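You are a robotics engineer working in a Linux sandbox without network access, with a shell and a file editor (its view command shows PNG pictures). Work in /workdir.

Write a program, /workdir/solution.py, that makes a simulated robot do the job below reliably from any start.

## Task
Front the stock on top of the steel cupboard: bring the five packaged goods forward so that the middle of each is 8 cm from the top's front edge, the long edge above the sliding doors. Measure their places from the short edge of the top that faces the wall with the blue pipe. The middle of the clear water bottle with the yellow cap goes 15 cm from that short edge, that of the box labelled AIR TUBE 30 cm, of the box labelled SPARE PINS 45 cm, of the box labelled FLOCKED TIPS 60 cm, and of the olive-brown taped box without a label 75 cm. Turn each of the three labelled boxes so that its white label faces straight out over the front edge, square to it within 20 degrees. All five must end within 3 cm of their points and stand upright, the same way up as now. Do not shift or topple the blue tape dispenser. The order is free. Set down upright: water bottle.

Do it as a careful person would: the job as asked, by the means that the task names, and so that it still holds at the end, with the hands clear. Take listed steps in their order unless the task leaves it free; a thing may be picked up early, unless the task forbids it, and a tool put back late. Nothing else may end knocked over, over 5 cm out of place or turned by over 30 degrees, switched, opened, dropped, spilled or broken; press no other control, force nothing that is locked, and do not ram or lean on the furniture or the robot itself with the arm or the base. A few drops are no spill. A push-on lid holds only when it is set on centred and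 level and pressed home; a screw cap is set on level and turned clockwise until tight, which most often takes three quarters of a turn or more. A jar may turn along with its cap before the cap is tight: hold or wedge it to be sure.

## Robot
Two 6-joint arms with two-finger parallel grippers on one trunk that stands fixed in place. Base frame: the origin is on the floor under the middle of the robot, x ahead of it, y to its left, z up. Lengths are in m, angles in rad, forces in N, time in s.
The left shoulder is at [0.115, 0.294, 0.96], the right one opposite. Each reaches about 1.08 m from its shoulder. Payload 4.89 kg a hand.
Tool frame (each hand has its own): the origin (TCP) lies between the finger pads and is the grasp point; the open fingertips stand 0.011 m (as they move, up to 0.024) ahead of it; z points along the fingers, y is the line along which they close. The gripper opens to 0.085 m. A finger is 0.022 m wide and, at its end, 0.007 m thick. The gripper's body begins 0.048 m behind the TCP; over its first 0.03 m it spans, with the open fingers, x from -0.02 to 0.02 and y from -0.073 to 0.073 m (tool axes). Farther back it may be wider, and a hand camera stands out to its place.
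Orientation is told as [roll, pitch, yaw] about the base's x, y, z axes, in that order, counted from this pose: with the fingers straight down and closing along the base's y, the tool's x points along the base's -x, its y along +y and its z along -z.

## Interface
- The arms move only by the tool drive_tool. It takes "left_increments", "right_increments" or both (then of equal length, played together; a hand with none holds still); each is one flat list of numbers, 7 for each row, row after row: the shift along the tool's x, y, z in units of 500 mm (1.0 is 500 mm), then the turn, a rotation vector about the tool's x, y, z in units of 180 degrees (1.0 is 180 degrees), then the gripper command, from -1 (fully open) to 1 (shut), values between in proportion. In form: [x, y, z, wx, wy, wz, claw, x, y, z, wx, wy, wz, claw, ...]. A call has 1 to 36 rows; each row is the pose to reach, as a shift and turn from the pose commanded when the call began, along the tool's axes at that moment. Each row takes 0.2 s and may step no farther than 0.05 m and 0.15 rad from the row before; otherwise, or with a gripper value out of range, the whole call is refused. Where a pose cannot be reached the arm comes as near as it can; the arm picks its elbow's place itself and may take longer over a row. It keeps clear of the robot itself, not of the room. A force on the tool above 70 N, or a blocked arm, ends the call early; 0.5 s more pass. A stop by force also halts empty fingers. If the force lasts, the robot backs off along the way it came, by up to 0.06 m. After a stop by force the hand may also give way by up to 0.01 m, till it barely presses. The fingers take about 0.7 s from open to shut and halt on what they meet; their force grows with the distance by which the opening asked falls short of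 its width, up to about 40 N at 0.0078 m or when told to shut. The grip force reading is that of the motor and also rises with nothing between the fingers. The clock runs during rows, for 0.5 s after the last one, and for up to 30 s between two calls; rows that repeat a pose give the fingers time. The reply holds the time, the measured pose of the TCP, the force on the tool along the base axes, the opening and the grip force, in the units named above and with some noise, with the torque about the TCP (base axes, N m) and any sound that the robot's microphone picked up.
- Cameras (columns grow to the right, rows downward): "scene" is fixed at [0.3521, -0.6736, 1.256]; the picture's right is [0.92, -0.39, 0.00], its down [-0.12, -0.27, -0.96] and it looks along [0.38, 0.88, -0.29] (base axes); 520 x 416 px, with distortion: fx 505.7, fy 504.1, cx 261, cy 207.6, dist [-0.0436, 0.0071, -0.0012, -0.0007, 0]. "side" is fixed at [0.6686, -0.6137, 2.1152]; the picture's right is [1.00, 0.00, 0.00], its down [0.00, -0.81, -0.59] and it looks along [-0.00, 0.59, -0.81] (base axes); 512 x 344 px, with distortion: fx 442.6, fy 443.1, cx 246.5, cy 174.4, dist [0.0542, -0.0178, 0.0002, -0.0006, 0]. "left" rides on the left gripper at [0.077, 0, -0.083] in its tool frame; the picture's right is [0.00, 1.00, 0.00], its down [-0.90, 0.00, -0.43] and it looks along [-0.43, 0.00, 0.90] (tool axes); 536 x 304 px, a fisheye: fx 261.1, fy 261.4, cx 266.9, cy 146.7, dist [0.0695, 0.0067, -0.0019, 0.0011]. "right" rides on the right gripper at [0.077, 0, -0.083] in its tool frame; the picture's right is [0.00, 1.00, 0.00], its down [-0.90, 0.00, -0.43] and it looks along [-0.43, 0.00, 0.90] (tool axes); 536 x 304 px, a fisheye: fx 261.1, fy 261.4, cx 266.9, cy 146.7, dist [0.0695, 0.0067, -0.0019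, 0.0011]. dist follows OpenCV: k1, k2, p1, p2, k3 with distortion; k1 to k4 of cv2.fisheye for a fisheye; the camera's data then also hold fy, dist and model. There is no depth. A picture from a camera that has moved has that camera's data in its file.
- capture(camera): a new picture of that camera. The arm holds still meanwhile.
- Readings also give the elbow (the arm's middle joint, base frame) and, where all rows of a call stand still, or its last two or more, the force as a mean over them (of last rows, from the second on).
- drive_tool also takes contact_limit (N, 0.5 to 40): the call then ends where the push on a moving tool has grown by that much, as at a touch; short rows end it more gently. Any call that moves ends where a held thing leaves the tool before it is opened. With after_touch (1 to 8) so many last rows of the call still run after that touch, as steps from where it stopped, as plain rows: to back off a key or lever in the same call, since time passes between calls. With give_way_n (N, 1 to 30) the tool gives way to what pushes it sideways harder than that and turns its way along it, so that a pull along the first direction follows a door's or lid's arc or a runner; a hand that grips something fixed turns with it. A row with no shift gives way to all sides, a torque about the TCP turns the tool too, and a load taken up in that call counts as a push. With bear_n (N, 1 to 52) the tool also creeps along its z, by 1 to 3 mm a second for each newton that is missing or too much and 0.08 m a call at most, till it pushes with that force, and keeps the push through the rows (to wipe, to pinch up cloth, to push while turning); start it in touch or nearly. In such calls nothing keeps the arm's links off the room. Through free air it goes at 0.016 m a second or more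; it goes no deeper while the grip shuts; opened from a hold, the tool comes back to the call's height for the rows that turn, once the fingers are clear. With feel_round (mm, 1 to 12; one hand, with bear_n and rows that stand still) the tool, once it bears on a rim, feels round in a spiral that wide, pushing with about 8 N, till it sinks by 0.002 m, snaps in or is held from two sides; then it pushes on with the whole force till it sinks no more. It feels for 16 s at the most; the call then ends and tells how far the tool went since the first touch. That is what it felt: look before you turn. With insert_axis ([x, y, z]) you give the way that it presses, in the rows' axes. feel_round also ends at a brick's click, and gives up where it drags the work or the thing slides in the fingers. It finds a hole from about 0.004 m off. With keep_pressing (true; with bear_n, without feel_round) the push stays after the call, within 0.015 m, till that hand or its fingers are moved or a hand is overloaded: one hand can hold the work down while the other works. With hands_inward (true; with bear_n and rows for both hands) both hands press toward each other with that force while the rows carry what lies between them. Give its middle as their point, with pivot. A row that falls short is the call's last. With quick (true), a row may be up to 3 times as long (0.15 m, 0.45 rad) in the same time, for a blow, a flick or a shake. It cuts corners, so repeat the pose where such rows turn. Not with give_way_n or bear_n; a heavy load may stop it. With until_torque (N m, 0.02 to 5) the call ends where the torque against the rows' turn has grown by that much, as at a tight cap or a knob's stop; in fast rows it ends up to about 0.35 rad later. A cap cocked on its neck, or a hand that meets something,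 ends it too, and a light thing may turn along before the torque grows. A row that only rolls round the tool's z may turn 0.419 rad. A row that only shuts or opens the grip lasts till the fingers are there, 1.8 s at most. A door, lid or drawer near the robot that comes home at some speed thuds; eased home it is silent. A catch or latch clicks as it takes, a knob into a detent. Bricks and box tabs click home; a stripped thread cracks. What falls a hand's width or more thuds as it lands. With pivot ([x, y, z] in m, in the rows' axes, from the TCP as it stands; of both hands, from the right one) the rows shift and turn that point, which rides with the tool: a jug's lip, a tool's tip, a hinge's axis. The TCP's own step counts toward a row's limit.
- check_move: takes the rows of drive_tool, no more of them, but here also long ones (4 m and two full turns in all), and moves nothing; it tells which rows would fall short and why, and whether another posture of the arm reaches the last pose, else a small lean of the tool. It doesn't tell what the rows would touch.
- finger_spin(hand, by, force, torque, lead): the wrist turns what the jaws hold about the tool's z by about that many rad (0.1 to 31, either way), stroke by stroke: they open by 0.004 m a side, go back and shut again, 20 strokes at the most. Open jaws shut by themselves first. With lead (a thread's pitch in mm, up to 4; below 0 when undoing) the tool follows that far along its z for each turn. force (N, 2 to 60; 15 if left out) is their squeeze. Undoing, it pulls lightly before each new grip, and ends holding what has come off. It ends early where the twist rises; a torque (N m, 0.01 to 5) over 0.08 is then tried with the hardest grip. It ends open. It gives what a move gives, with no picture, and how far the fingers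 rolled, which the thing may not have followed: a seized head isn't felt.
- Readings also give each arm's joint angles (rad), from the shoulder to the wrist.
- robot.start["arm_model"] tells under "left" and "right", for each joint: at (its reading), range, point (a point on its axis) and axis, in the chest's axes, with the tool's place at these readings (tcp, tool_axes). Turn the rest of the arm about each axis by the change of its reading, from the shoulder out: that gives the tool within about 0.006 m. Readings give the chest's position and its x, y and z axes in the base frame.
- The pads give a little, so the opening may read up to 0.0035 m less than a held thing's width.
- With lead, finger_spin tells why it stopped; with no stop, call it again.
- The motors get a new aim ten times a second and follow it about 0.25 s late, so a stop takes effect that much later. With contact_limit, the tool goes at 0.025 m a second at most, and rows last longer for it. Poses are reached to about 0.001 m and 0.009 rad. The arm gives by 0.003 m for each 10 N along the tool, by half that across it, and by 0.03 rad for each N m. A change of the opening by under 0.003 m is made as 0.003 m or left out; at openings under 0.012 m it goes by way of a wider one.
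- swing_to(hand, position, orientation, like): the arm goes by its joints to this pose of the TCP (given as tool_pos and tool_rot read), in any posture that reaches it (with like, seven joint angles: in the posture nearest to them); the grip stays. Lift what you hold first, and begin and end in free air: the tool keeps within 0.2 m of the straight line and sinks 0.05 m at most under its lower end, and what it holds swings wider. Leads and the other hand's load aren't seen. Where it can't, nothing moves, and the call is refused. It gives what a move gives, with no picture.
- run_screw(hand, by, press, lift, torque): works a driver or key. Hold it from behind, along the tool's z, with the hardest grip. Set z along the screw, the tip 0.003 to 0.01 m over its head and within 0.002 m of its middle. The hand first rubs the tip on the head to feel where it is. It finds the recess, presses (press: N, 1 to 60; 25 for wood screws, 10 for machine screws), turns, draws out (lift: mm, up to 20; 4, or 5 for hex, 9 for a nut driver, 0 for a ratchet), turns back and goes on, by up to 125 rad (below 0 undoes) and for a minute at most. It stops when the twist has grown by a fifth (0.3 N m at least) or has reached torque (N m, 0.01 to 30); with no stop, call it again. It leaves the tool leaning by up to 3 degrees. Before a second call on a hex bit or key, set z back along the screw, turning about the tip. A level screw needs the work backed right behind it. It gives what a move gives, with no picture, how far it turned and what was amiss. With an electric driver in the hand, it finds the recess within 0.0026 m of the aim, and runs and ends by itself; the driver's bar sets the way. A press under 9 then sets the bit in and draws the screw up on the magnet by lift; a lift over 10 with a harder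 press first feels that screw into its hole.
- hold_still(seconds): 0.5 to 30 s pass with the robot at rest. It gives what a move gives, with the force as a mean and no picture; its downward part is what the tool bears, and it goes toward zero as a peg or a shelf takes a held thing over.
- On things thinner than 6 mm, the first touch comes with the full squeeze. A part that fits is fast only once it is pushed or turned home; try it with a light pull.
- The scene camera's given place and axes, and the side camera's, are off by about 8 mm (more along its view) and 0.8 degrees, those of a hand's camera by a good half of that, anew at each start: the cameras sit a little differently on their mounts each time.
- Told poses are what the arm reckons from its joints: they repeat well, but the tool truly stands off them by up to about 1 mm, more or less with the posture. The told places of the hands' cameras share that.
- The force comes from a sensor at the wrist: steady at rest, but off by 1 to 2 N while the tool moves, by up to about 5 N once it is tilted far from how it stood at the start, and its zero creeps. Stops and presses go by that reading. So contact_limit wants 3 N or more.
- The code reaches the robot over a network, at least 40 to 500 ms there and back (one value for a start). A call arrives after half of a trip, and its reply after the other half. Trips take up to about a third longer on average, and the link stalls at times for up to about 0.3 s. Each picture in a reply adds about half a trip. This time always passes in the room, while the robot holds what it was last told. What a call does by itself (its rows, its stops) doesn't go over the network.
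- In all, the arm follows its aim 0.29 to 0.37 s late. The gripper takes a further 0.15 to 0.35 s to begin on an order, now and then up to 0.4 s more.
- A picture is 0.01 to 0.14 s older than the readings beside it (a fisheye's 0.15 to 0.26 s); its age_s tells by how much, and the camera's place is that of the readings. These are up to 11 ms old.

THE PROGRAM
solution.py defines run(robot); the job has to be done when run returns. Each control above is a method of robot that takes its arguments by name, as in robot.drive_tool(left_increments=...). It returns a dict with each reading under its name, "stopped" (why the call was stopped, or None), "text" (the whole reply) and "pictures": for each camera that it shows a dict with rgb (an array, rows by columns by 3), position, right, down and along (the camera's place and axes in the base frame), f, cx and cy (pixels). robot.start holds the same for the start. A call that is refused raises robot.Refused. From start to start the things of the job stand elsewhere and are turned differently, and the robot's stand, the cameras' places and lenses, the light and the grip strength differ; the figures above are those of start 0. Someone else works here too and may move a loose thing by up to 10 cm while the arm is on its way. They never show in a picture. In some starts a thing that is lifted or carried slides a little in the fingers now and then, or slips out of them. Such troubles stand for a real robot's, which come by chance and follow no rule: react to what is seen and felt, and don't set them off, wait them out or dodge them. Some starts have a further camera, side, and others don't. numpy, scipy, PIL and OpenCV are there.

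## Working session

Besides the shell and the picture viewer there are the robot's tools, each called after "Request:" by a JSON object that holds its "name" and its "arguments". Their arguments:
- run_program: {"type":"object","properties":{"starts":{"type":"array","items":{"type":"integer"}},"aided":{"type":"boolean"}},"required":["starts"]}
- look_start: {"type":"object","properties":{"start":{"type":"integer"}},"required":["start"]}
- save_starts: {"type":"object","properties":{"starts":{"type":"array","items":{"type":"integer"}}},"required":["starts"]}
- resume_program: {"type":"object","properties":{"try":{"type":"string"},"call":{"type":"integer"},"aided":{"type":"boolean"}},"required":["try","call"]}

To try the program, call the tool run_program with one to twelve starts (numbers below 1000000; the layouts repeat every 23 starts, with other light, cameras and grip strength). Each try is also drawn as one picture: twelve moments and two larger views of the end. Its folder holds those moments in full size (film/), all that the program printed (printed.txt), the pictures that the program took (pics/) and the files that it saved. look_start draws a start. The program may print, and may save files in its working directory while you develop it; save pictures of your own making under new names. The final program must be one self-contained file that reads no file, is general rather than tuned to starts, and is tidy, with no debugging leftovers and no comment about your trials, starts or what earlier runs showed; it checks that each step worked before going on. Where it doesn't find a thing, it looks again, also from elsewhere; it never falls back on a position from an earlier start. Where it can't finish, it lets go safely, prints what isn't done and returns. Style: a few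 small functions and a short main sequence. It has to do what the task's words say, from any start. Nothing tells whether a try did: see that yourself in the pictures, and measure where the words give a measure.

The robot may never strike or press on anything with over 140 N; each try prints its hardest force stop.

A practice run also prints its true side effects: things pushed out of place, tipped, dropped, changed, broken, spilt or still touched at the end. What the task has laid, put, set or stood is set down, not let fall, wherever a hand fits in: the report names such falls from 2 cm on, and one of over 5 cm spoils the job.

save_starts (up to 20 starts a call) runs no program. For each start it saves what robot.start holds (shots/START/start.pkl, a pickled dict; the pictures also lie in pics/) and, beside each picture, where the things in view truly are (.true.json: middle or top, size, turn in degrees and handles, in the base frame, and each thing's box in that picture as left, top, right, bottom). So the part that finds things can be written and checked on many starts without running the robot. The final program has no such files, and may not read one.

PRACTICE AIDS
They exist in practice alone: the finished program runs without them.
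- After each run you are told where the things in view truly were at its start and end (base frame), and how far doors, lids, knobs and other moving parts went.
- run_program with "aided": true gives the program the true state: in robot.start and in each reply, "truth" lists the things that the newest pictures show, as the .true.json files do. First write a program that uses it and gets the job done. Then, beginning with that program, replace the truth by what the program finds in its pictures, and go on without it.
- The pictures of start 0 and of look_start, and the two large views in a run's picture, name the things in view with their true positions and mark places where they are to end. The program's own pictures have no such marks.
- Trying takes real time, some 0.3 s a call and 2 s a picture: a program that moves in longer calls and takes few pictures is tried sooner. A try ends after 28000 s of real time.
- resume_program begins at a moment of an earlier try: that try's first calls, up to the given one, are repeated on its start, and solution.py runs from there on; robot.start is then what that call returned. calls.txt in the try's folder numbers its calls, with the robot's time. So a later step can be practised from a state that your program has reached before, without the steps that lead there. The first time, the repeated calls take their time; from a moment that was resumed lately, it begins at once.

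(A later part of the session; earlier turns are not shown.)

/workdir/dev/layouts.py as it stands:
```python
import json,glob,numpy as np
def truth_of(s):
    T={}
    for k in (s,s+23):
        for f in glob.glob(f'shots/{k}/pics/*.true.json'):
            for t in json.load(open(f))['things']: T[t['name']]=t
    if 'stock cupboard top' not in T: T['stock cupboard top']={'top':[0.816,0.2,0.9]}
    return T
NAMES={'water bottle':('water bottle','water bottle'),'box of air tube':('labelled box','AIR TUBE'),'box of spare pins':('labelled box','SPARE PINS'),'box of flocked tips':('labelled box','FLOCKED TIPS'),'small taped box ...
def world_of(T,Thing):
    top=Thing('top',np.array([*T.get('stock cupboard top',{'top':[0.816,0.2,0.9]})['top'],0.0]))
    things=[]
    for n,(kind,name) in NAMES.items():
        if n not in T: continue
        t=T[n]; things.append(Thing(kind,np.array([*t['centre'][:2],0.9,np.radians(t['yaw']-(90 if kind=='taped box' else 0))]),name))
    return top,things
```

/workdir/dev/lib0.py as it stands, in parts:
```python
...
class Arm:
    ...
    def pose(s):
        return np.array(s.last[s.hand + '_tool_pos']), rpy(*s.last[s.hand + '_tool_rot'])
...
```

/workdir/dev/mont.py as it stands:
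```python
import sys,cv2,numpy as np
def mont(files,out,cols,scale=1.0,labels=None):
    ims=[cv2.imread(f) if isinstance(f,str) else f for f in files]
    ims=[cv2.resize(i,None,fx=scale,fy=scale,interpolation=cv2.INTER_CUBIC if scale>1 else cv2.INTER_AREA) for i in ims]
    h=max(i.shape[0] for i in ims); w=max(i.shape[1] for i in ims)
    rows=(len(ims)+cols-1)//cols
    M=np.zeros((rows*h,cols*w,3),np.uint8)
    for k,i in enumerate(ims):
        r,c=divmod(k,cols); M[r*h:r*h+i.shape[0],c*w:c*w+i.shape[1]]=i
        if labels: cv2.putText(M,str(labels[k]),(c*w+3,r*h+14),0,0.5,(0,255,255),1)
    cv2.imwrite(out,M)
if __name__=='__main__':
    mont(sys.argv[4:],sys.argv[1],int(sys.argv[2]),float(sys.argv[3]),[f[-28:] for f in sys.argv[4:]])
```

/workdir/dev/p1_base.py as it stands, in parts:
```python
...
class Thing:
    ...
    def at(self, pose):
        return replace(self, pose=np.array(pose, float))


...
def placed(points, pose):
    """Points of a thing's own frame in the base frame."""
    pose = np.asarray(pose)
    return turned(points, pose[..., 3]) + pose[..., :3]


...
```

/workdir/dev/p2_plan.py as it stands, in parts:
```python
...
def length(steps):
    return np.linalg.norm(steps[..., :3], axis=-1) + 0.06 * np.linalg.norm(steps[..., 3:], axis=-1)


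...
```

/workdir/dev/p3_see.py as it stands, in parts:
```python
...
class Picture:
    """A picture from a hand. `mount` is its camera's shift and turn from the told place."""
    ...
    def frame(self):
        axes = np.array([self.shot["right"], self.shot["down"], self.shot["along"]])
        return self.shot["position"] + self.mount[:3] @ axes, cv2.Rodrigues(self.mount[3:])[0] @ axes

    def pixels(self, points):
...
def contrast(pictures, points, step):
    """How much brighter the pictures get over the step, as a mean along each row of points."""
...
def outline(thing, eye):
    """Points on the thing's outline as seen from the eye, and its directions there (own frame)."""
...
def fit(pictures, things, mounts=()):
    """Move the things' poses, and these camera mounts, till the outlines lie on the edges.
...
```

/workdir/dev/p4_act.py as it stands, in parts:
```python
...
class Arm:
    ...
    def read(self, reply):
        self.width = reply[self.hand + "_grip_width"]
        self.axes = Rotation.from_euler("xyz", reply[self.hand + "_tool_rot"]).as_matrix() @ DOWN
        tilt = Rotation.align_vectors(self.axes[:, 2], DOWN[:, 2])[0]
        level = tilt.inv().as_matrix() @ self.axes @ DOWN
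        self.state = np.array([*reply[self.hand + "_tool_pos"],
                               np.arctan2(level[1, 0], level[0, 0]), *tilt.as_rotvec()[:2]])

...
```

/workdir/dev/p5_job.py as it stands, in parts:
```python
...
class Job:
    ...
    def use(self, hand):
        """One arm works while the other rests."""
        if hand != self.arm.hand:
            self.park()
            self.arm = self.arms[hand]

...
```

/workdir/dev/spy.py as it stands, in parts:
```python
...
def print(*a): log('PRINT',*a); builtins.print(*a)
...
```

```bash
cd /workdir; ls runs | tail -7; cut -c1-260 runs/009_start21/log.txt | head -90
```

```text
008_start7
009_start1
009_start2
009_start21
009_start3
009_start5
009_start6
SURVEY #25 11 pics water b -1.0,2.7,0 | tape di 3.3,1.5,-1 | taped b -0.5,1.5,0 | FLOCKED -1.0,1.3,0 | AIR TUB -0.9,2.6,-0 | SPARE P -0.4,1.8,0 read True
  top [ 0.815  0.202  0.9   -0.   ] [0.816, 0.2, 0.9] [array([ 4.161, -2.993,  2.822,  5.442,  1.714,  3.988]), array([ 2.111,  1.969,  9.704, -2.454,  4.966,  1.597])] [('FLOCKED TIPS', array([-2.753, -2.676,  0.   ]), 8.0), ('AIR TUBE', array([ 0.   , -0.197
MOVE #25 left water bottle 0.085 [ 0.698  0.398  1.104 -0.035 -0.     0.   ] [[0.698, 0.398, 0.92, -0.0], [0.67, 0.502, 0.92, -0.0]] cpu 4
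  glance water b -1.1,2.2,0
  glance water b -1.1,2.1,0
  glance water b -1.0,2.0,0
   #33 76.2 l 1 claw 0.0240 [0.6986, 0.3974, 1.1036] w 0.0307 25.8 F [0.2, -2.0, -0.1]  
   #34 78.0 l 4 claw 0.0240 [0.6975, 0.3968, 1.1236] w 0.0307 25.9 F [0.9, -0.8, -4.6]  
   truth: water bottle [0.699, 0.396, 1.007] 43.0 -> [0.698, 0.396, 1.027] 43.0 tilt 0
   #35 81.2 l 11 claw 0.0240 [0.6707, 0.5023, 1.1244] w 0.0307 25.5 F [0.7, -0.9, -4.3]  
   truth: water bottle [0.698, 0.396, 1.027] 43.0 -> [0.671, 0.502, 1.028] 42.0 tilt 1
   #36 84.3 l 13 claw 0.0240 [0.6706, 0.5023, 1.1035] w 0.0307 25.7 F [0.2, -0.4, -2.5] stopped in row 11 (left hand): the force on the tool changed by as much as was asked; the commanded pose now lies on the row's line, as far along as t 
   truth: water bottle [0.671, 0.502, 1.028] 42.0 -> [0.67, 0.502, 1.007] 42.0 tilt 1
SURVEY #42 2 pics water b -1.5,2.5,0 | tape di 1.6,2.2,1 | taped b -0.7,1.5,0 | AIR TUB -1.0,2.6,-0 | FLOCKED -1.3,1.0,-0 | SPARE P -0.7,1.4,0 read True
MOVE #42 right FLOCKED TIPS 0.085 [ 0.734 -0.08   0.936  1.045  0.     0.   ] [[0.734, -0.08, 0.92, -2.097], [0.67, 0.052, 0.92, -1.571]] cpu 8
  glance FLOCKED -4.2,-6.1,0
  glance FLOCKED -3.8,-6.2,0
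  glance FLOCKED -3.8,-6.2,0
   #51 116.1 r 1 claw 0.0608 [0.7312, -0.0878, 0.9366] w 0.0643 12.8 F [-0.4, -0.4, 2.2]  
   #52 118.0 r 4 claw 0.0608 [0.7311, -0.0868, 0.9554] w 0.0643 12.8 F [-0.1, -0.4, -1.7]  
   truth: box of flocked tips [0.736, -0.081, 0.93] -120.0 -> [0.736, -0.08, 0.949] -120.0 tilt 0
   #53 120.8 r 9 claw 0.0608 [0.6697, 0.0517, 0.9565] w 0.0643 13.1 F [-0.2, -0.7, -1.5]  
   truth: box of flocked tips [0.736, -0.08, 0.949] -120.0 -> [0.67, 0.059, 0.95] -90.0 tilt 0
   #54 124.0 r 13 claw 0.0608 [0.67, 0.0518, 0.9365] w 0.0643 12.5 F [-0.2, -0.2, 0.4] stopped in row 11 (right hand): the force on the tool changed by as much as was asked; the commanded pose now lies on the row's line, as far along as  
   truth: box of flocked tips [0.67, 0.059, 0.95] -90.0 -> [0.671, 0.059, 0.93] -90.0 tilt 0
SURVEY #60 2 pics water b -12.2,-1.5,0 | tape di -5.9,0.3,-0 | taped b -10.9,-2.0,1 | AIR TUB -10.4,-2.3,-0 | FLOCKED -10.8,-0.7,-1 | SPARE P -14.6,-3.5,-0 read True
MOVE #60 left AIR TUBE 0.085 [0.823 0.408 0.936 0.954 0.    0.   ] [[0.823, 0.408, 0.92, -2.187], [0.67, 0.352, 0.92, -1.571]] cpu 10
  glance AIR TUB -8.2,4.4,-0
  glance AIR TUB -9.2,3.7,-0
  glance AIR TUB -9.0,3.9,-0
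   #69 158.1 l 1 claw 0.0608 [0.8242, 0.414, 0.9369] w 0.0643 12.3 F [0.6, 0.1, 1.6]  
   truth: box of air tube [0.833, 0.41, 0.93] -125.0 -> [0.825, 0.416, 0.93] -125.0 tilt 0
   #70 159.9 l 4 claw 0.0608 [0.8234, 0.4142, 0.9553] w 0.064 11.7 F [-0.9, -0.6, -1.6]  
   truth: box of air tube [0.825, 0.416, 0.93] -125.0 -> [0.825, 0.416, 0.948] -125.0 tilt 0
   #71 163.0 l 10 claw 0.0608 [0.67, 0.3515, 0.9568] w 0.0646 15.0 F [0.7, 0.1, 2.7]  
   truth: box of air tube [0.825, 0.416, 0.948] -125.0 -> [0.67, 0.356, 0.93] -91.0 tilt 0
   #72 164.5 l 13 claw 0.0608 [0.6696, 0.351, 0.9567] w 0.0646 14.4 F [-0.3, -0.9, 0.7] stopped in row 3 (left hand): the force on the tool changed by as much as was asked; the commanded pose now lies on the row's line, as far along as th 
SURVEY #78 2 pics water b -0.7,10.5,0 | tape di -5.2,13.2,3 | taped b -3.3,10.6,0 | AIR TUB -2.9,11.5,-1 | FLOCKED -3.9,11.8,-0 | SPARE P -3.1,9.6,-1 read True
MOVE #78 left taped box 0.085 [ 0.79   0.215  0.926  1.575  0.    -0.   ] [[0.79, 0.215, 0.92, 1.575], [0.825, 0.032, 0.92, 1.571], [0.755, -0.073, 0.92, 1.571], [0.67, -0.098, 0.92, 1.571]] cpu 12
PRINT Looking again: the FLOCKED TIPS has moved.
SURVEY #84 2 pics water b -0.9,10.8,0 | tape di -6.7,13.9,2 | taped b -3.7,10.8,0 | AIR TUB -3.1,11.8,-1 | FLOCKED -4.1,11.9,-0 | SPARE P -3.9,9.5,-1 read True
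MOVE #84 left FLOCKED TIPS 0.085 [0.667 0.071 0.936 1.568 0.    0.   ] [[0.667, 0.071, 0.92, -1.574], [0.67, 0.052, 0.92, -1.571]] cpu 13
  glance FLOCKED -1.7,0.6,-0
  glance FLOCKED -1.7,0.8,-0
  glance FLOCKED -1.4,1.0,-0
   #92 209.1 l 1 claw 0.0608 [0.6691, 0.0598, 0.9365] w 0.0643 13.0 F [0.9, -0.6, -0.2]  
   #93 210.9 l 4 claw 0.0608 [0.6697, 0.0597, 0.9554] w 0.064 11.8 F [0.1, -0.2, -2.0]  
   truth: box of flocked tips [0.669, 0.06, 0.93] -90.0 -> [0.67, 0.059, 0.949] -90.0 tilt 1
   #94 212.4 l 2 claw 0.0608 [0.6703, 0.0519, 0.9556] w 0.064 12.3 F [-0.6, -0.5, -0.9]  
   truth: box of flocked tips [0.67, 0.059, 0.949] -90.0 -> [0.67, 0.051, 0.949] -90.0 tilt 1
   #95 215.5 l 13 claw 0.0608 [0.6705, 0.052, 0.9362] w 0.0643 12.0 F [0.9, -0.7, 0.0] stopped in row 11 (left hand): the force on the tool changed by as much as was asked; the commanded pose now lies on the row's line, as far along as t 
   truth: box of flocked tips [0.67, 0.051, 0.949] -90.0 -> [0.67, 0.052, 0.93] -90.0 tilt 0
SURVEY #101 2 pics water b -0.7,1.5,0 | tape di 1.1,3.1,1 | taped b -0.4,1.2,0 | AIR TUB -1.6,1.4,0 | FLOCKED -0.3,0.4,1 | SPARE P -0.8,1.1,-0 read True
MOVE #101 left taped box 0.085 [ 0.793  0.205  0.926  1.573  0.    -0.   ] [[0.793, 0.205, 0.92, 1.573], [0.825, 0.032, 0.92, 1.571], [0.755, -0.108, 0.92, 1.573], [0.67, -0.098, 0.92, 1.571]] cpu 15
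  glance taped b -1.0,0.0,0
  glance taped b -0.8,0.4,0
  glance taped b -0.8,0.6,0
   #109 245.7 l 1 claw 0.0708 [0.7921, 0.2044, 0.926] w 0.0739 12.3 F [0.1, -0.5, -0.3]  
   #110 247.6 l 4 claw 0.0708 [0.7918, 0.2044, 0.9457] w 0.0739 12.0 F [0.0, -0.8, -1.2]  
   truth: small taped box [0.792, 0.204, 0.925] 0.0 -> [0.792, 0.204, 0.945] 0.0 tilt 0
   #111 251.2 l 13 claw 0.0708 [0.7987, -0.0209, 0.9461] w 0.0739 12.1 F [0.2, 1.0, -0.8]  
   truth: small taped box [0.792, 0.204, 0.945] 0.0 -> [0.799, -0.021, 0.945] 0.0 tilt 1
   #112 254.6 l 12 claw 0.0708 [0.6705, -0.0976, 0.9458] w 0.0739 12.0 F [-0.1, -1.2, -0.4]  
   truth: small taped box [0.799, -0.021, 0.945] 0.0 -> [0.67, -0.098, 0.945] 0.0 tilt 0
   #113 257.7 l 13 claw 0.0708 [0.6709, -0.0976, 0.9261] w 0.0739 12.4 F [-0.6, -0.7, 1.6] stopped in row 11 (left hand): the force on the tool changed by as much as was asked; the commanded pose now lies on the row's line, as far along as t 
   truth: small taped box [0.67, -0.098, 0.945] 0.0 -> [0.671, -0.098, 0.925] 0.0 tilt 0
SURVEY #119 2 pics water b -0.7,1.0,0 | tape di 1.9,1.3,2 | taped b -0.5,0.2,1 | AIR TUB -1.9,0.7,-0 | FLOCKED -0.7,-0.9,0 | SPARE P -1.2,0.3,-0 read True
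MOVE #119 left SPARE PINS 0.0 [ 1.003  0.373  0.986 -0.05  -0.015 -0.3  ] [[0.99, 0.373, 0.9, -0.966], [0.965, 0.382, 0.9, -0.966], [0.89, 0.292, 0.9, -0.966]] cpu 17
   #120 272.6 l 1 claw 0.0000 [0.5798, 0.4597, 1.2904] w 0.0 35.4 F [-0.4, -0.5, 1.0]  
   #121 277.1 l 15 claw 0.0000 [0.9732, 0.3743, 1.0803] w 0.0 35.3 F [0.0, -0.2, 0.6]  
  glance SPARE P -1.9,-2.2,0
   #123 279.7 l 4 claw 0.0000 [0.9874, 0.371, 1.0336] w 0.0 36.0 F [0.1, -1.0, 1.7]  
  glance SPARE P -1.5,-2.1,0
   #125 282.2 l 3 claw 0.0000 [1.0023, 0.3714, 1.0015] w 0.0 35.0 F [-0.3, -0.4, 1.0]  
   #126 285.1 l 12 claw 0.0000 [1.0029, 0.3712, 0.9858] w 0.0 35.0 F [0.3, -0.9, 3.3] stopped in row 10 (left hand): the force on the tool changed by as much as was asked; the commanded pose now lies on the row's line, as far along as t 
   #127 287.6 l 7 claw 0.0000 [0.9791, 0.381, 0.9856] w 0.0 33.5 F [3.3, -1.8, 7.9]  
   truth: box of spare pins [0.991, 0.373, 0.93] -55.0 -> [0.969, 0.382, 0.93] -55.0 tilt 0
   #128 292.2 l 18 claw 0.0000 [0.904, 0.2927, 0.9852] w 0.0 34.0 F [2.6, 1.2, 8.2]  
   truth: box of spare pins [0.969, 0.382, 0.93] -55.0 -> [0.896, 0.296, 0.93] -56.0 tilt 0
   #129 294.4 l 6 claw 0.0000 [0.8743, 0.293, 1.078] w 0.0 35.1 F [0.4, -0.4, 0.9]  
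   #130 297.7 l 11 claw 0.0000 [0.599, 0.2, 1.3192] w 0.0 35.5 F [0.1, -0.4, 0.5]  
SURVEY #134 2 pics water b -2.2,-1.5,0 | tape di 3.8,-2.5,1 | taped b 0.3,-4.6,1 | AIR TUB -2.8,-2.7,0 | FLOCKED -0.4,-4.7,1 | SPARE P -1.4,-2.8,0 read True
MOVE #134 left SPARE PINS 0.085 [ 0.894  0.293  0.936 -0.969 -0.     0.   ] [[0.894, 0.293, 0.92, -0.969], [0.67, 0.202, 0.92, -1.571]] cpu 19
  glance SPARE P -1.5,-0.5,0
PRINT Looking again: the FLOCKED TIPS has moved.
SURVEY #143 2 pics water b -1.7,0.6,0 | tape di 3.4,0.7,2 | taped b 0.3,-1.3,1 | AIR TUB -2.4,-0.3,0 | FLOCKED -0.2,-2.1,1 | SPARE P -1.4,-0.4,0 read True
MOVE #143 left SPARE PINS 0.085 [ 0.894  0.296  0.936 -0.971 -0.     0.   ] [[0.894, 0.296, 0.92, -0.971], [0.67, 0.202, 0.92, -1.571]] cpu 20
PRINT Looking again: the FLOCKED TIPS has moved.
SURVEY #149 2 pics water b -1.7,0.3,0 | tape di 3.5,0.6,3 | taped b 0.5,-1.6,1 | AIR TUB -2.3,-0.3,0 | FLOCKED -0.2,-2.2,0 | SPARE P -1.4,-0.4,0 read True
MOVE #149 left SPARE PINS 0.085 [ 0.894  0.296  0.936 -0.971 -0.     0.   ] [[0.894, 0.296, 0.92, -0.971], [0.67, 0.202, 0.92, -1.571]] cpu 21
```

```bash
cd /workdir; export OMP_NUM_THREADS=1 OPENBLAS_NUM_THREADS=1; cat > dev/ev2.py <<'E'
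import sys,pickle,glob,time
sys.path.insert(0,'dev')
exec(''.join(open(f'dev/{p}.py').read() for p in ('p1_base','p2_plan','p3_see','p4_act','p5_job')))
from layouts import world_of
from mont import mont
np.set_printoptions(precision=3,suppress=True,linewidth=220)
def load(run): return pickle.load(open(f'runs/{run}/shots.pkl','rb'))
def pic(s,mount=None): return Picture(s['pic'],s['state'],s['width'],s['mount'].copy() if mount is None else mount)
def known(s): return [Thing(k,p.copy(),n) for k,n,p in s['things']]
def overlay(p,things,col=(0,255,0),im=None):
    if im is None:
        im=cv2.resize(p.shot['rgb'][...,::-1].copy(),None,fx=2,fy=2)
        im[~cv2.resize(p.free.astype('uint8'),None,fx=2,fy=2).astype(bool),0]=160
    for t in things:
        for u in p.pixels(placed(outline(t,p.frame()[0])[0],t.pose)): cv2.circle(im,(int(2*u[0]+1),int(2*u[1]+1)),1,col,-1)
    return im
def maskim(p):
    m=np.zeros(p.light.shape+(3,),np.uint8)
    for k,c in (('labelled box',(0,128,255)),('taped box',(0,128,0)),('water bottle',(0,255,255)),('tape dispenser',(255,0,0))): m[p.masks[k]]=c
    return cv2.resize(m,None,fx=2,fy=2,interpolation=0)
E
cat > dev/t8.py <<'E'
from ev2 import *
ims=[]
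for run in ('009_start2','009_start3','009_start21','009_start1'):
    s=[s for s in load(run) if s['tag'].startswith('glance')][-1]
    p=pic(s); th=known(s); seen=[t.at(t.pose) for t in th]; sup=fit([p],seen)
    print(run,s['tag'],[(t.name[:6],sup[n],round(length(n.pose-t.pose),3)) for t,n in zip(th,seen)])
    ims+=[overlay(p,seen,(0,0,255),overlay(p,th)),maskim(p)]
mont(ims,'dev/m.png',2,0.75)
E
cd /workdir; PYTHONPATH=dev python dev/t8.py
```

```text
Traceback (most recent call last):
  File "/workdir/dev/t8.py", line 1, in <module>
    from ev2 import *
  File "/workdir/dev/ev2.py", line 3, in <module>
    exec(''.join(open(f'dev/{p}.py').read() for p in ('p1_base','p2_plan','p3_see','p4_act','p5_job')))
    ~~~~^^^^^^^^^^^^^^^^^^^^^^^^^^^^^^^^^^^^^^^^^^^^^^^^^^^^^^^^^^^^^^^^^^^^^^^^^^^^^^^^^^^^^^^^^^^^^^^
  File "<string>", line 12, in <module>
ModuleNotFoundError: No module named 'cv2'
```

View /workdir/dev/m.png

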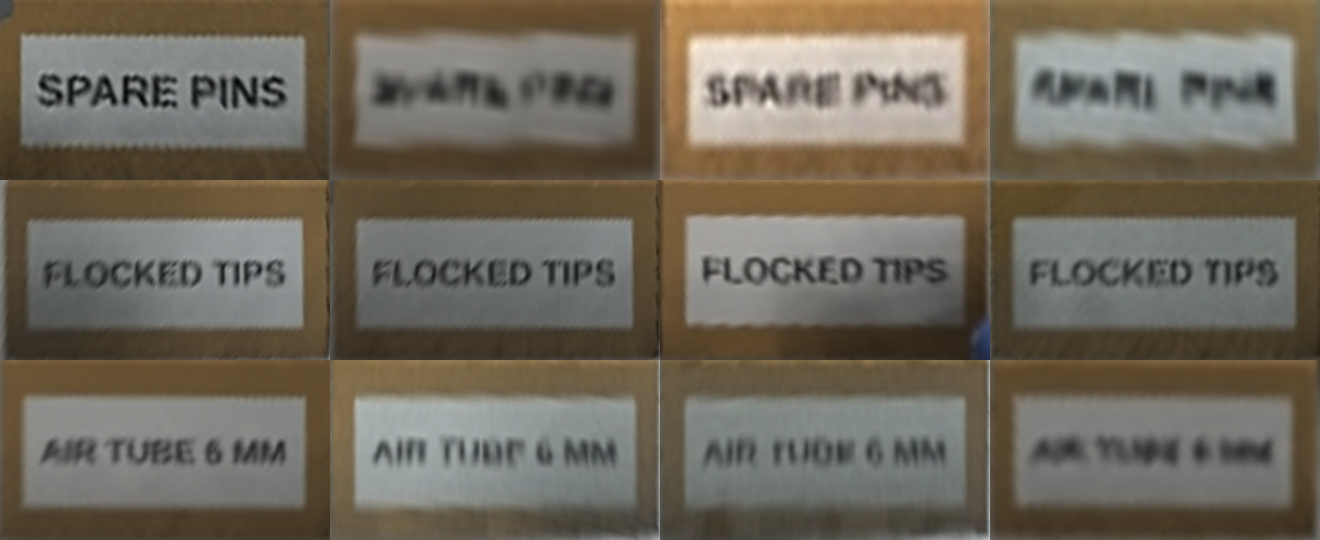

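```bash
cd /workdir; export OMP_NUM_THREADS=1 OPENBLAS_NUM_THREADS=1; python dev/t8.py
```

```text
009_start2 glance water bottle [('water ', array([20, 20]), np.float64(0.0)), ('tape d', array([10, 23]), np.float64(0.028)), ('taped ', array([38, 38]), np.float64(0.002)), ('SPARE ', array([55, 55]), np.float64(0.001)), ('FLOCKE', array([32, 36]), np.float64(0.003)), ('AIR TU', array([14, 25]), np.float64(0.001))]
009_start3 glance taped box [('water ', array([0, 0]), np.float64(0.0)), ('tape d', array([0, 0]), np.float64(0.0)), ('taped ', array([54, 58]), np.float64(0.0)), ('AIR TU', array([0, 0]), np.float64(0.0)), ('SPARE ', array([0, 0]), np.float64(0.0)), ('FLOCKE', array([0, 0]), np.float64(0.0))]
009_start21 glance SPARE PINS [('water ', array([0, 0]), np.float64(0.0)), ('tape d', array([0, 0]), np.float64(0.0)), ('taped ', array([1, 3]), np.float64(0.003)), ('AIR TU', array([0, 0]), np.float64(0.0)), ('FLOCKE', array([ 6, 22]), np.float64(0.011)), ('SPARE ', array([60, 60]), np.float64(0.001))]
009_start1 glance taped box [('water ', array([0, 0]), np.float64(0.0)), ('tape d', array([0, 0]), np.float64(0.0)), ('taped ', array([58, 58]), np.float64(0.001)), ('AIR TU', array([ 3, 16]), np.float64(0.002)), ('SPARE ', array([24, 47]), np.float64(0.001)), ('FLOCKE', array([0, 0]), np.float64(0.0))]
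```

View /workdir/dev/m.png

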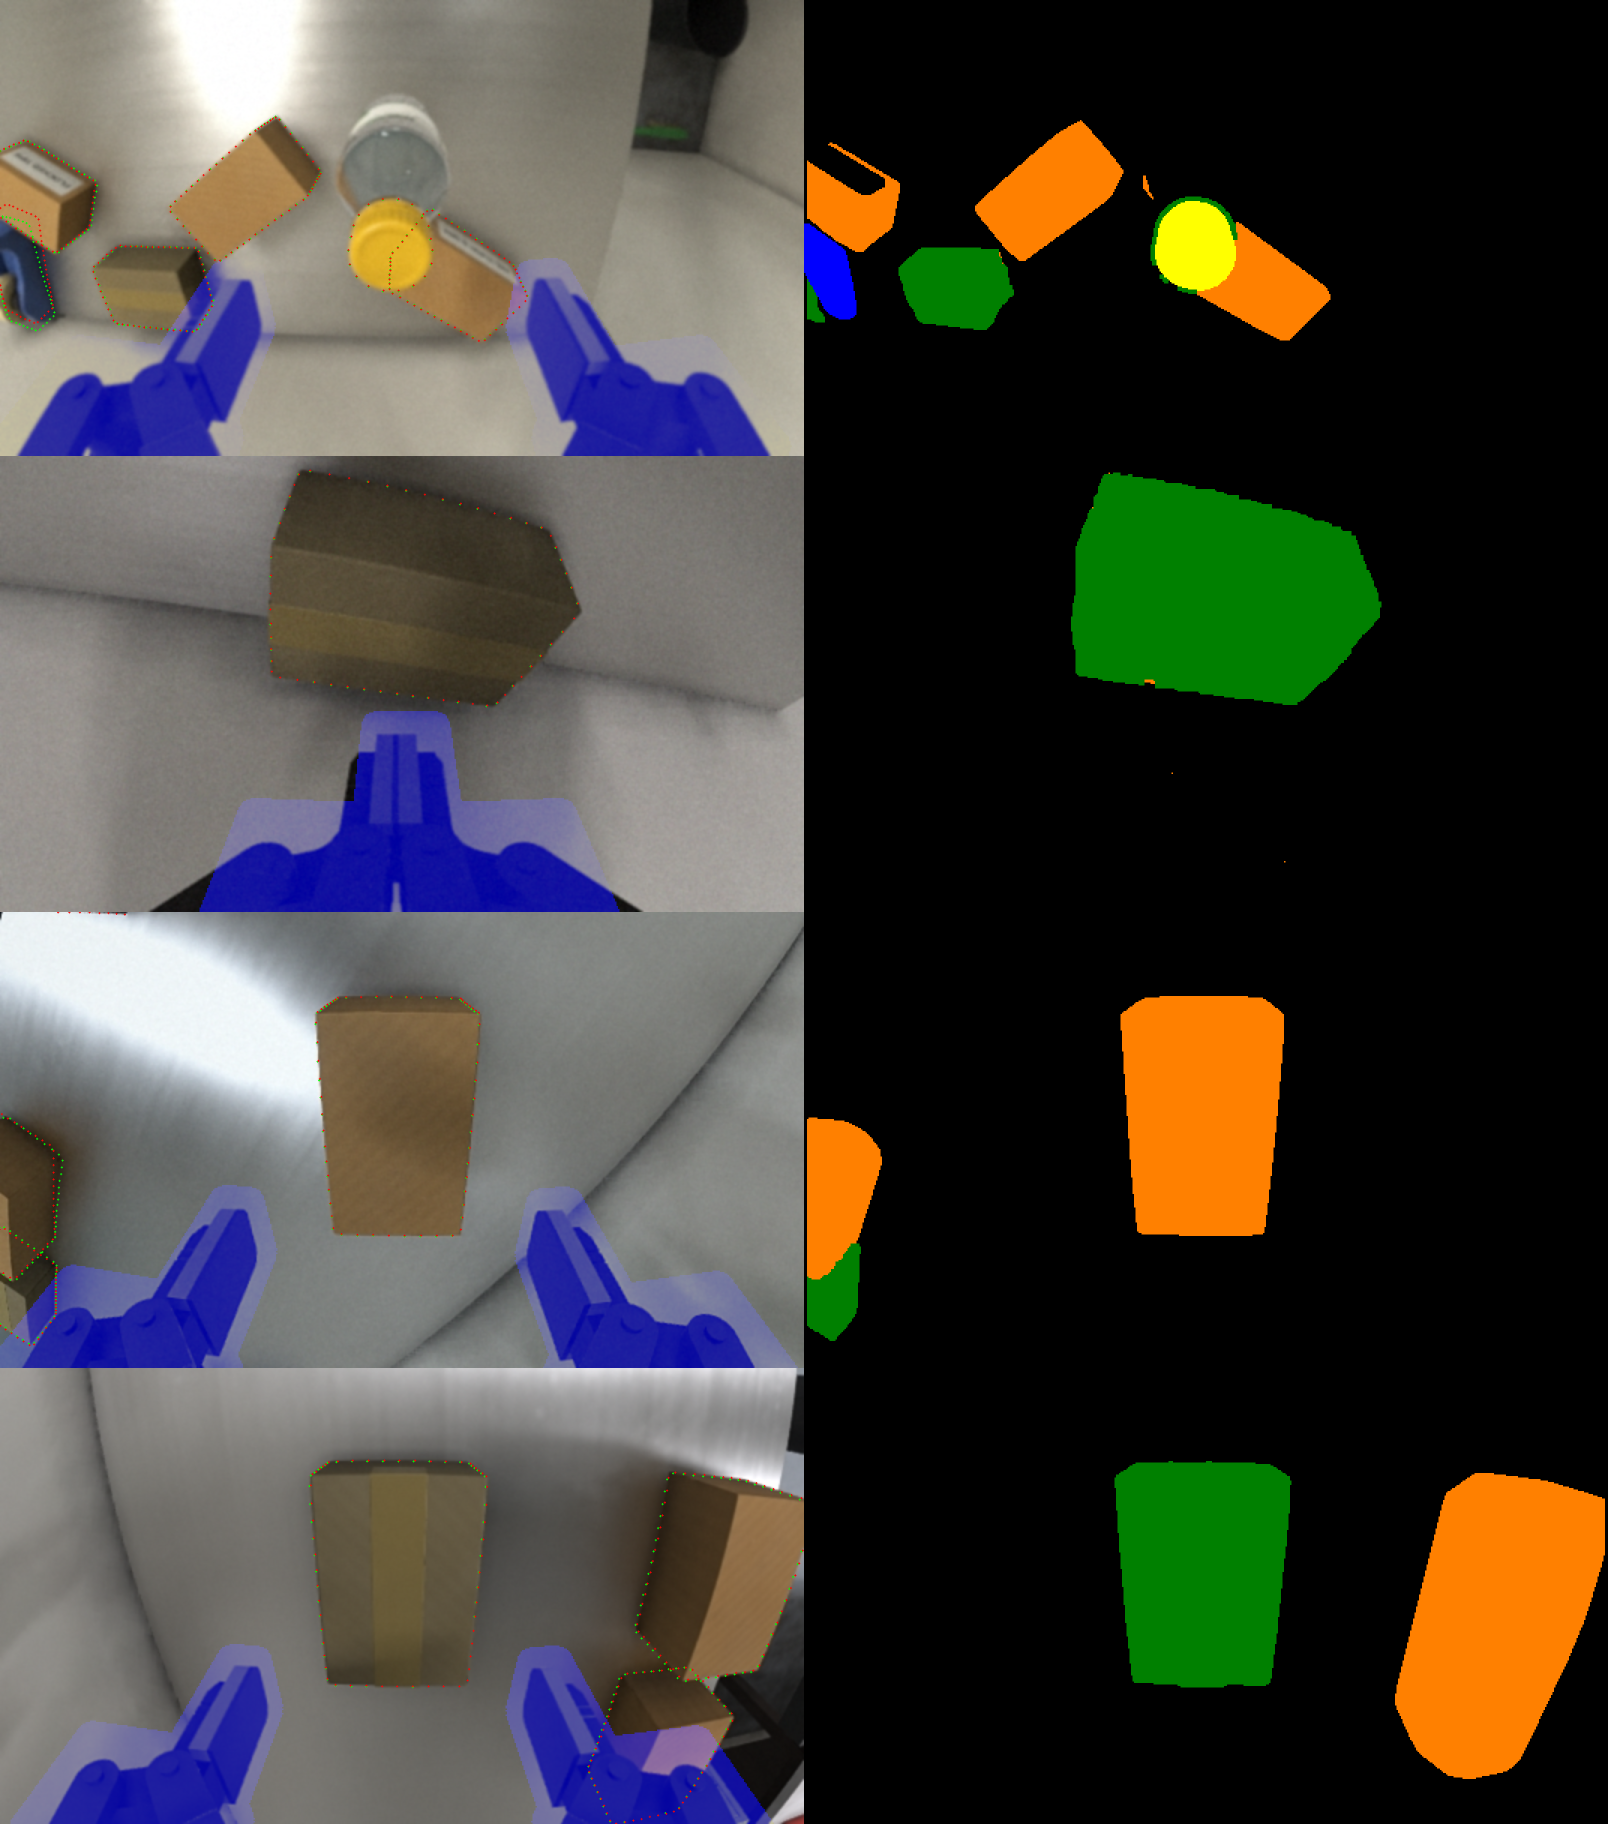

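```bash
cd /workdir; export OMP_NUM_THREADS=1 OPENBLAS_NUM_THREADS=1; cat > dev/t9.py <<'E'
from ev2 import *
import matplotlib; matplotlib.use('Agg')
E
cat > dev/t9.py <<'E'
from ev2 import *
ims=[]
def line_scores(pictures,points, step, either_way):
    rises, seen = contrast(pictures, points, step)
    rises = np.abs(rises) if either_way else rises
    return (rises * seen).sum(axis=(0, 2)) / (seen.sum(axis=(0, 2)) + 20)
for run in ('009_start5','009_start6','009_start2','009_start3','009_start21','009_start1'):
    sh=load(run)[:11]; P=[pic(s,np.zeros(6)) for s in sh]; top=world_of(sh[-1]['truth'],Thing)[0]
    xs=np.arange(-0.04,0.041,0.004)
    fronts=np.array([[top.pose[0]-0.225+x,0.2,0.9,0] for x in xs]); edge=np.outer(np.linspace(-0.3,0.3,25),[0,1,0])
    print(run,'front',(100*line_scores(P,placed(edge,fronts[:,None]),[0.003,0,0],False)).round().astype(int))
    for side in (-1,1):
        pts=np.array([[[top.pose[0]-0.225+x,top.pose[1]+side*0.45+d,0.9] for x in np.linspace(0.01,0.25,25)] for d in xs])
        print('     side',side,(100*line_scores(P,pts,[0,0.003,0],True)).round().astype(int))
    if run in ('009_start5',): ims=[s['pic']['rgb'][...,::-1].copy() for s in sh]
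mont(ims,'dev/m.png',3,1)
E
python dev/t9.py; grep -h truth runs/009_start*/log.txt | grep -v "0.9[45][0-9]\]" | cut -c1-150 | head -30
```

```text
009_start5 front [ 0  0  0  3  3  1  2  2  5  5  8 11  6  0  0  0  0  0  0  0  0]
     side -1 [1 1 1 1 1 1 1 1 1 3 7 5 2 1 1 1 1 1 1 1 1]
     side 1 [1 1 1 1 1 2 2 3 5 4 2 1 1 1 2 2 1 1 1 1 1]
009_start6 front [ 0  0  1  0  1  2  4  2 -1  0  7 12 13  5  1  0  0 -1 -1  0  0]
     side -1 [2 2 3 3 3 3 3 3 4 5 7 7 4 3 3 3 3 3 3 4 4]
     side 1 [1 1 1 1 1 1 2 4 3 2 1 1 1 1 1 1 1 1 1 1 1]
009_start2 front [-1  0  1  0  1  3  3  0  0  5 11 14 10  1 -1  0  0  0  0  0  0]
     side -1 [1 1 1 1 1 1 1 1 2 5 7 3 1 1 1 1 1 1 1 1 1]
     side 1 [1 1 1 1 1 1 1 3 3 4 3 2 2 2 2 2 2 1 1 1 1]
009_start3 front [ 0  0  0  0  0  3  2  1  0  4  7 10  6  4  1  0  0  0  0  0  0]
     side -1 [1 1 1 1 2 2 3 2 2 5 5 1 1 1 1 1 1 1 1 1 1]
     side 1 [1 1 1 1 1 2 3 3 2 4 4 3 2 2 2 2 2 2 2 2 1]
009_start21 front [-1  0  1  3  4  1  1  2  7  9 12  7 -1 -1  0  0  0  0  0  0  0]
     side -1 [1 1 1 1 1 1 1 1 2 5 7 4 2 1 1 1 1 1 1 1 1]
     side 1 [1 1 1 1 1 1 1 1 1 2 5 5 3 3 3 2 2 2 2 2 2]
009_start1 front [ 0 -1  0  0  1  4  2 -1  2  3  4  9 15  4 -2  0  0 -1  0  0  0]
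     side -1 [1 1 1 1 1 1 1 1 1 1 4 7 4 2 1 1 1 1 1 1 1]
     side 1 [2 2 1 1 1 1 3 4 3 3 6 5 2 2 2 1 1 2 2 2 1]
   truth: water bottle [0.628, 0.365, 1.007] -70.0 -> [0.628, 0.366, 1.026] -70.0 tilt 0
   truth: water bottle [0.628, 0.366, 1.026] -70.0 -> [0.672, 0.45, 1.026] -69.0 tilt 1
   truth: water bottle [0.672, 0.45, 1.026] -69.0 -> [0.672, 0.45, 1.007] -69.0 tilt 0
   truth: box of spare pins [0.669, 0.151, 0.95] -90.0 -> [0.669, 0.151, 0.93] -90.0 tilt 0
   truth: box of air tube [0.67, 0.3, 0.95] -90.0 -> [0.67, 0.3, 0.93] -90.0 tilt 0
   truth: small taped box [0.998, 0.118, 0.925] 0.0 -> [0.967, 0.119, 0.925] 0.0 tilt 0
   truth: small taped box [0.967, 0.119, 0.925] 0.0 -> [0.868, 0.147, 0.925] -3.0 tilt 0
   truth: water bottle [0.699, 0.396, 1.007] 43.0 -> [0.698, 0.396, 1.027] 43.0 tilt 0
   truth: water bottle [0.698, 0.396, 1.027] 43.0 -> [0.671, 0.502, 1.028] 42.0 tilt 1
   truth: water bottle [0.671, 0.502, 1.028] 42.0 -> [0.67, 0.502, 1.007] 42.0 tilt 1
   truth: box of flocked tips [0.67, 0.059, 0.95] -90.0 -> [0.671, 0.059, 0.93] -90.0 tilt 0
   truth: box of air tube [0.833, 0.41, 0.93] -125.0 -> [0.825, 0.416, 0.93] -125.0 tilt 0
   truth: box of spare pins [0.991, 0.373, 0.93] -55.0 -> [0.969, 0.382, 0.93] -55.0 tilt 0
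   truth: box of spare pins [0.969, 0.382, 0.93] -55.0 -> [0.896, 0.296, 0.93] -56.0 tilt 0
   truth: box of air tube [0.754, 0.456, 0.93] -125.0 -> [0.754, 0.455, 0.95] -125.0 tilt 0
   truth: water bottle [0.868, 0.521, 1.007] 70.0 -> [0.867, 0.52, 1.027] 70.0 tilt 0
   truth: water bottle [0.867, 0.52, 1.027] 70.0 -> [0.619, 0.498, 1.026] 70.0 tilt 0
   truth: water bottle [0.619, 0.498, 1.026] 70.0 -> [0.619, 0.498, 1.007] 70.0 tilt 0
   truth: small taped box [0.94, 0.207, 0.925] 0.0 -> [0.877, 0.229, 0.925] 0.0 tilt 0
```

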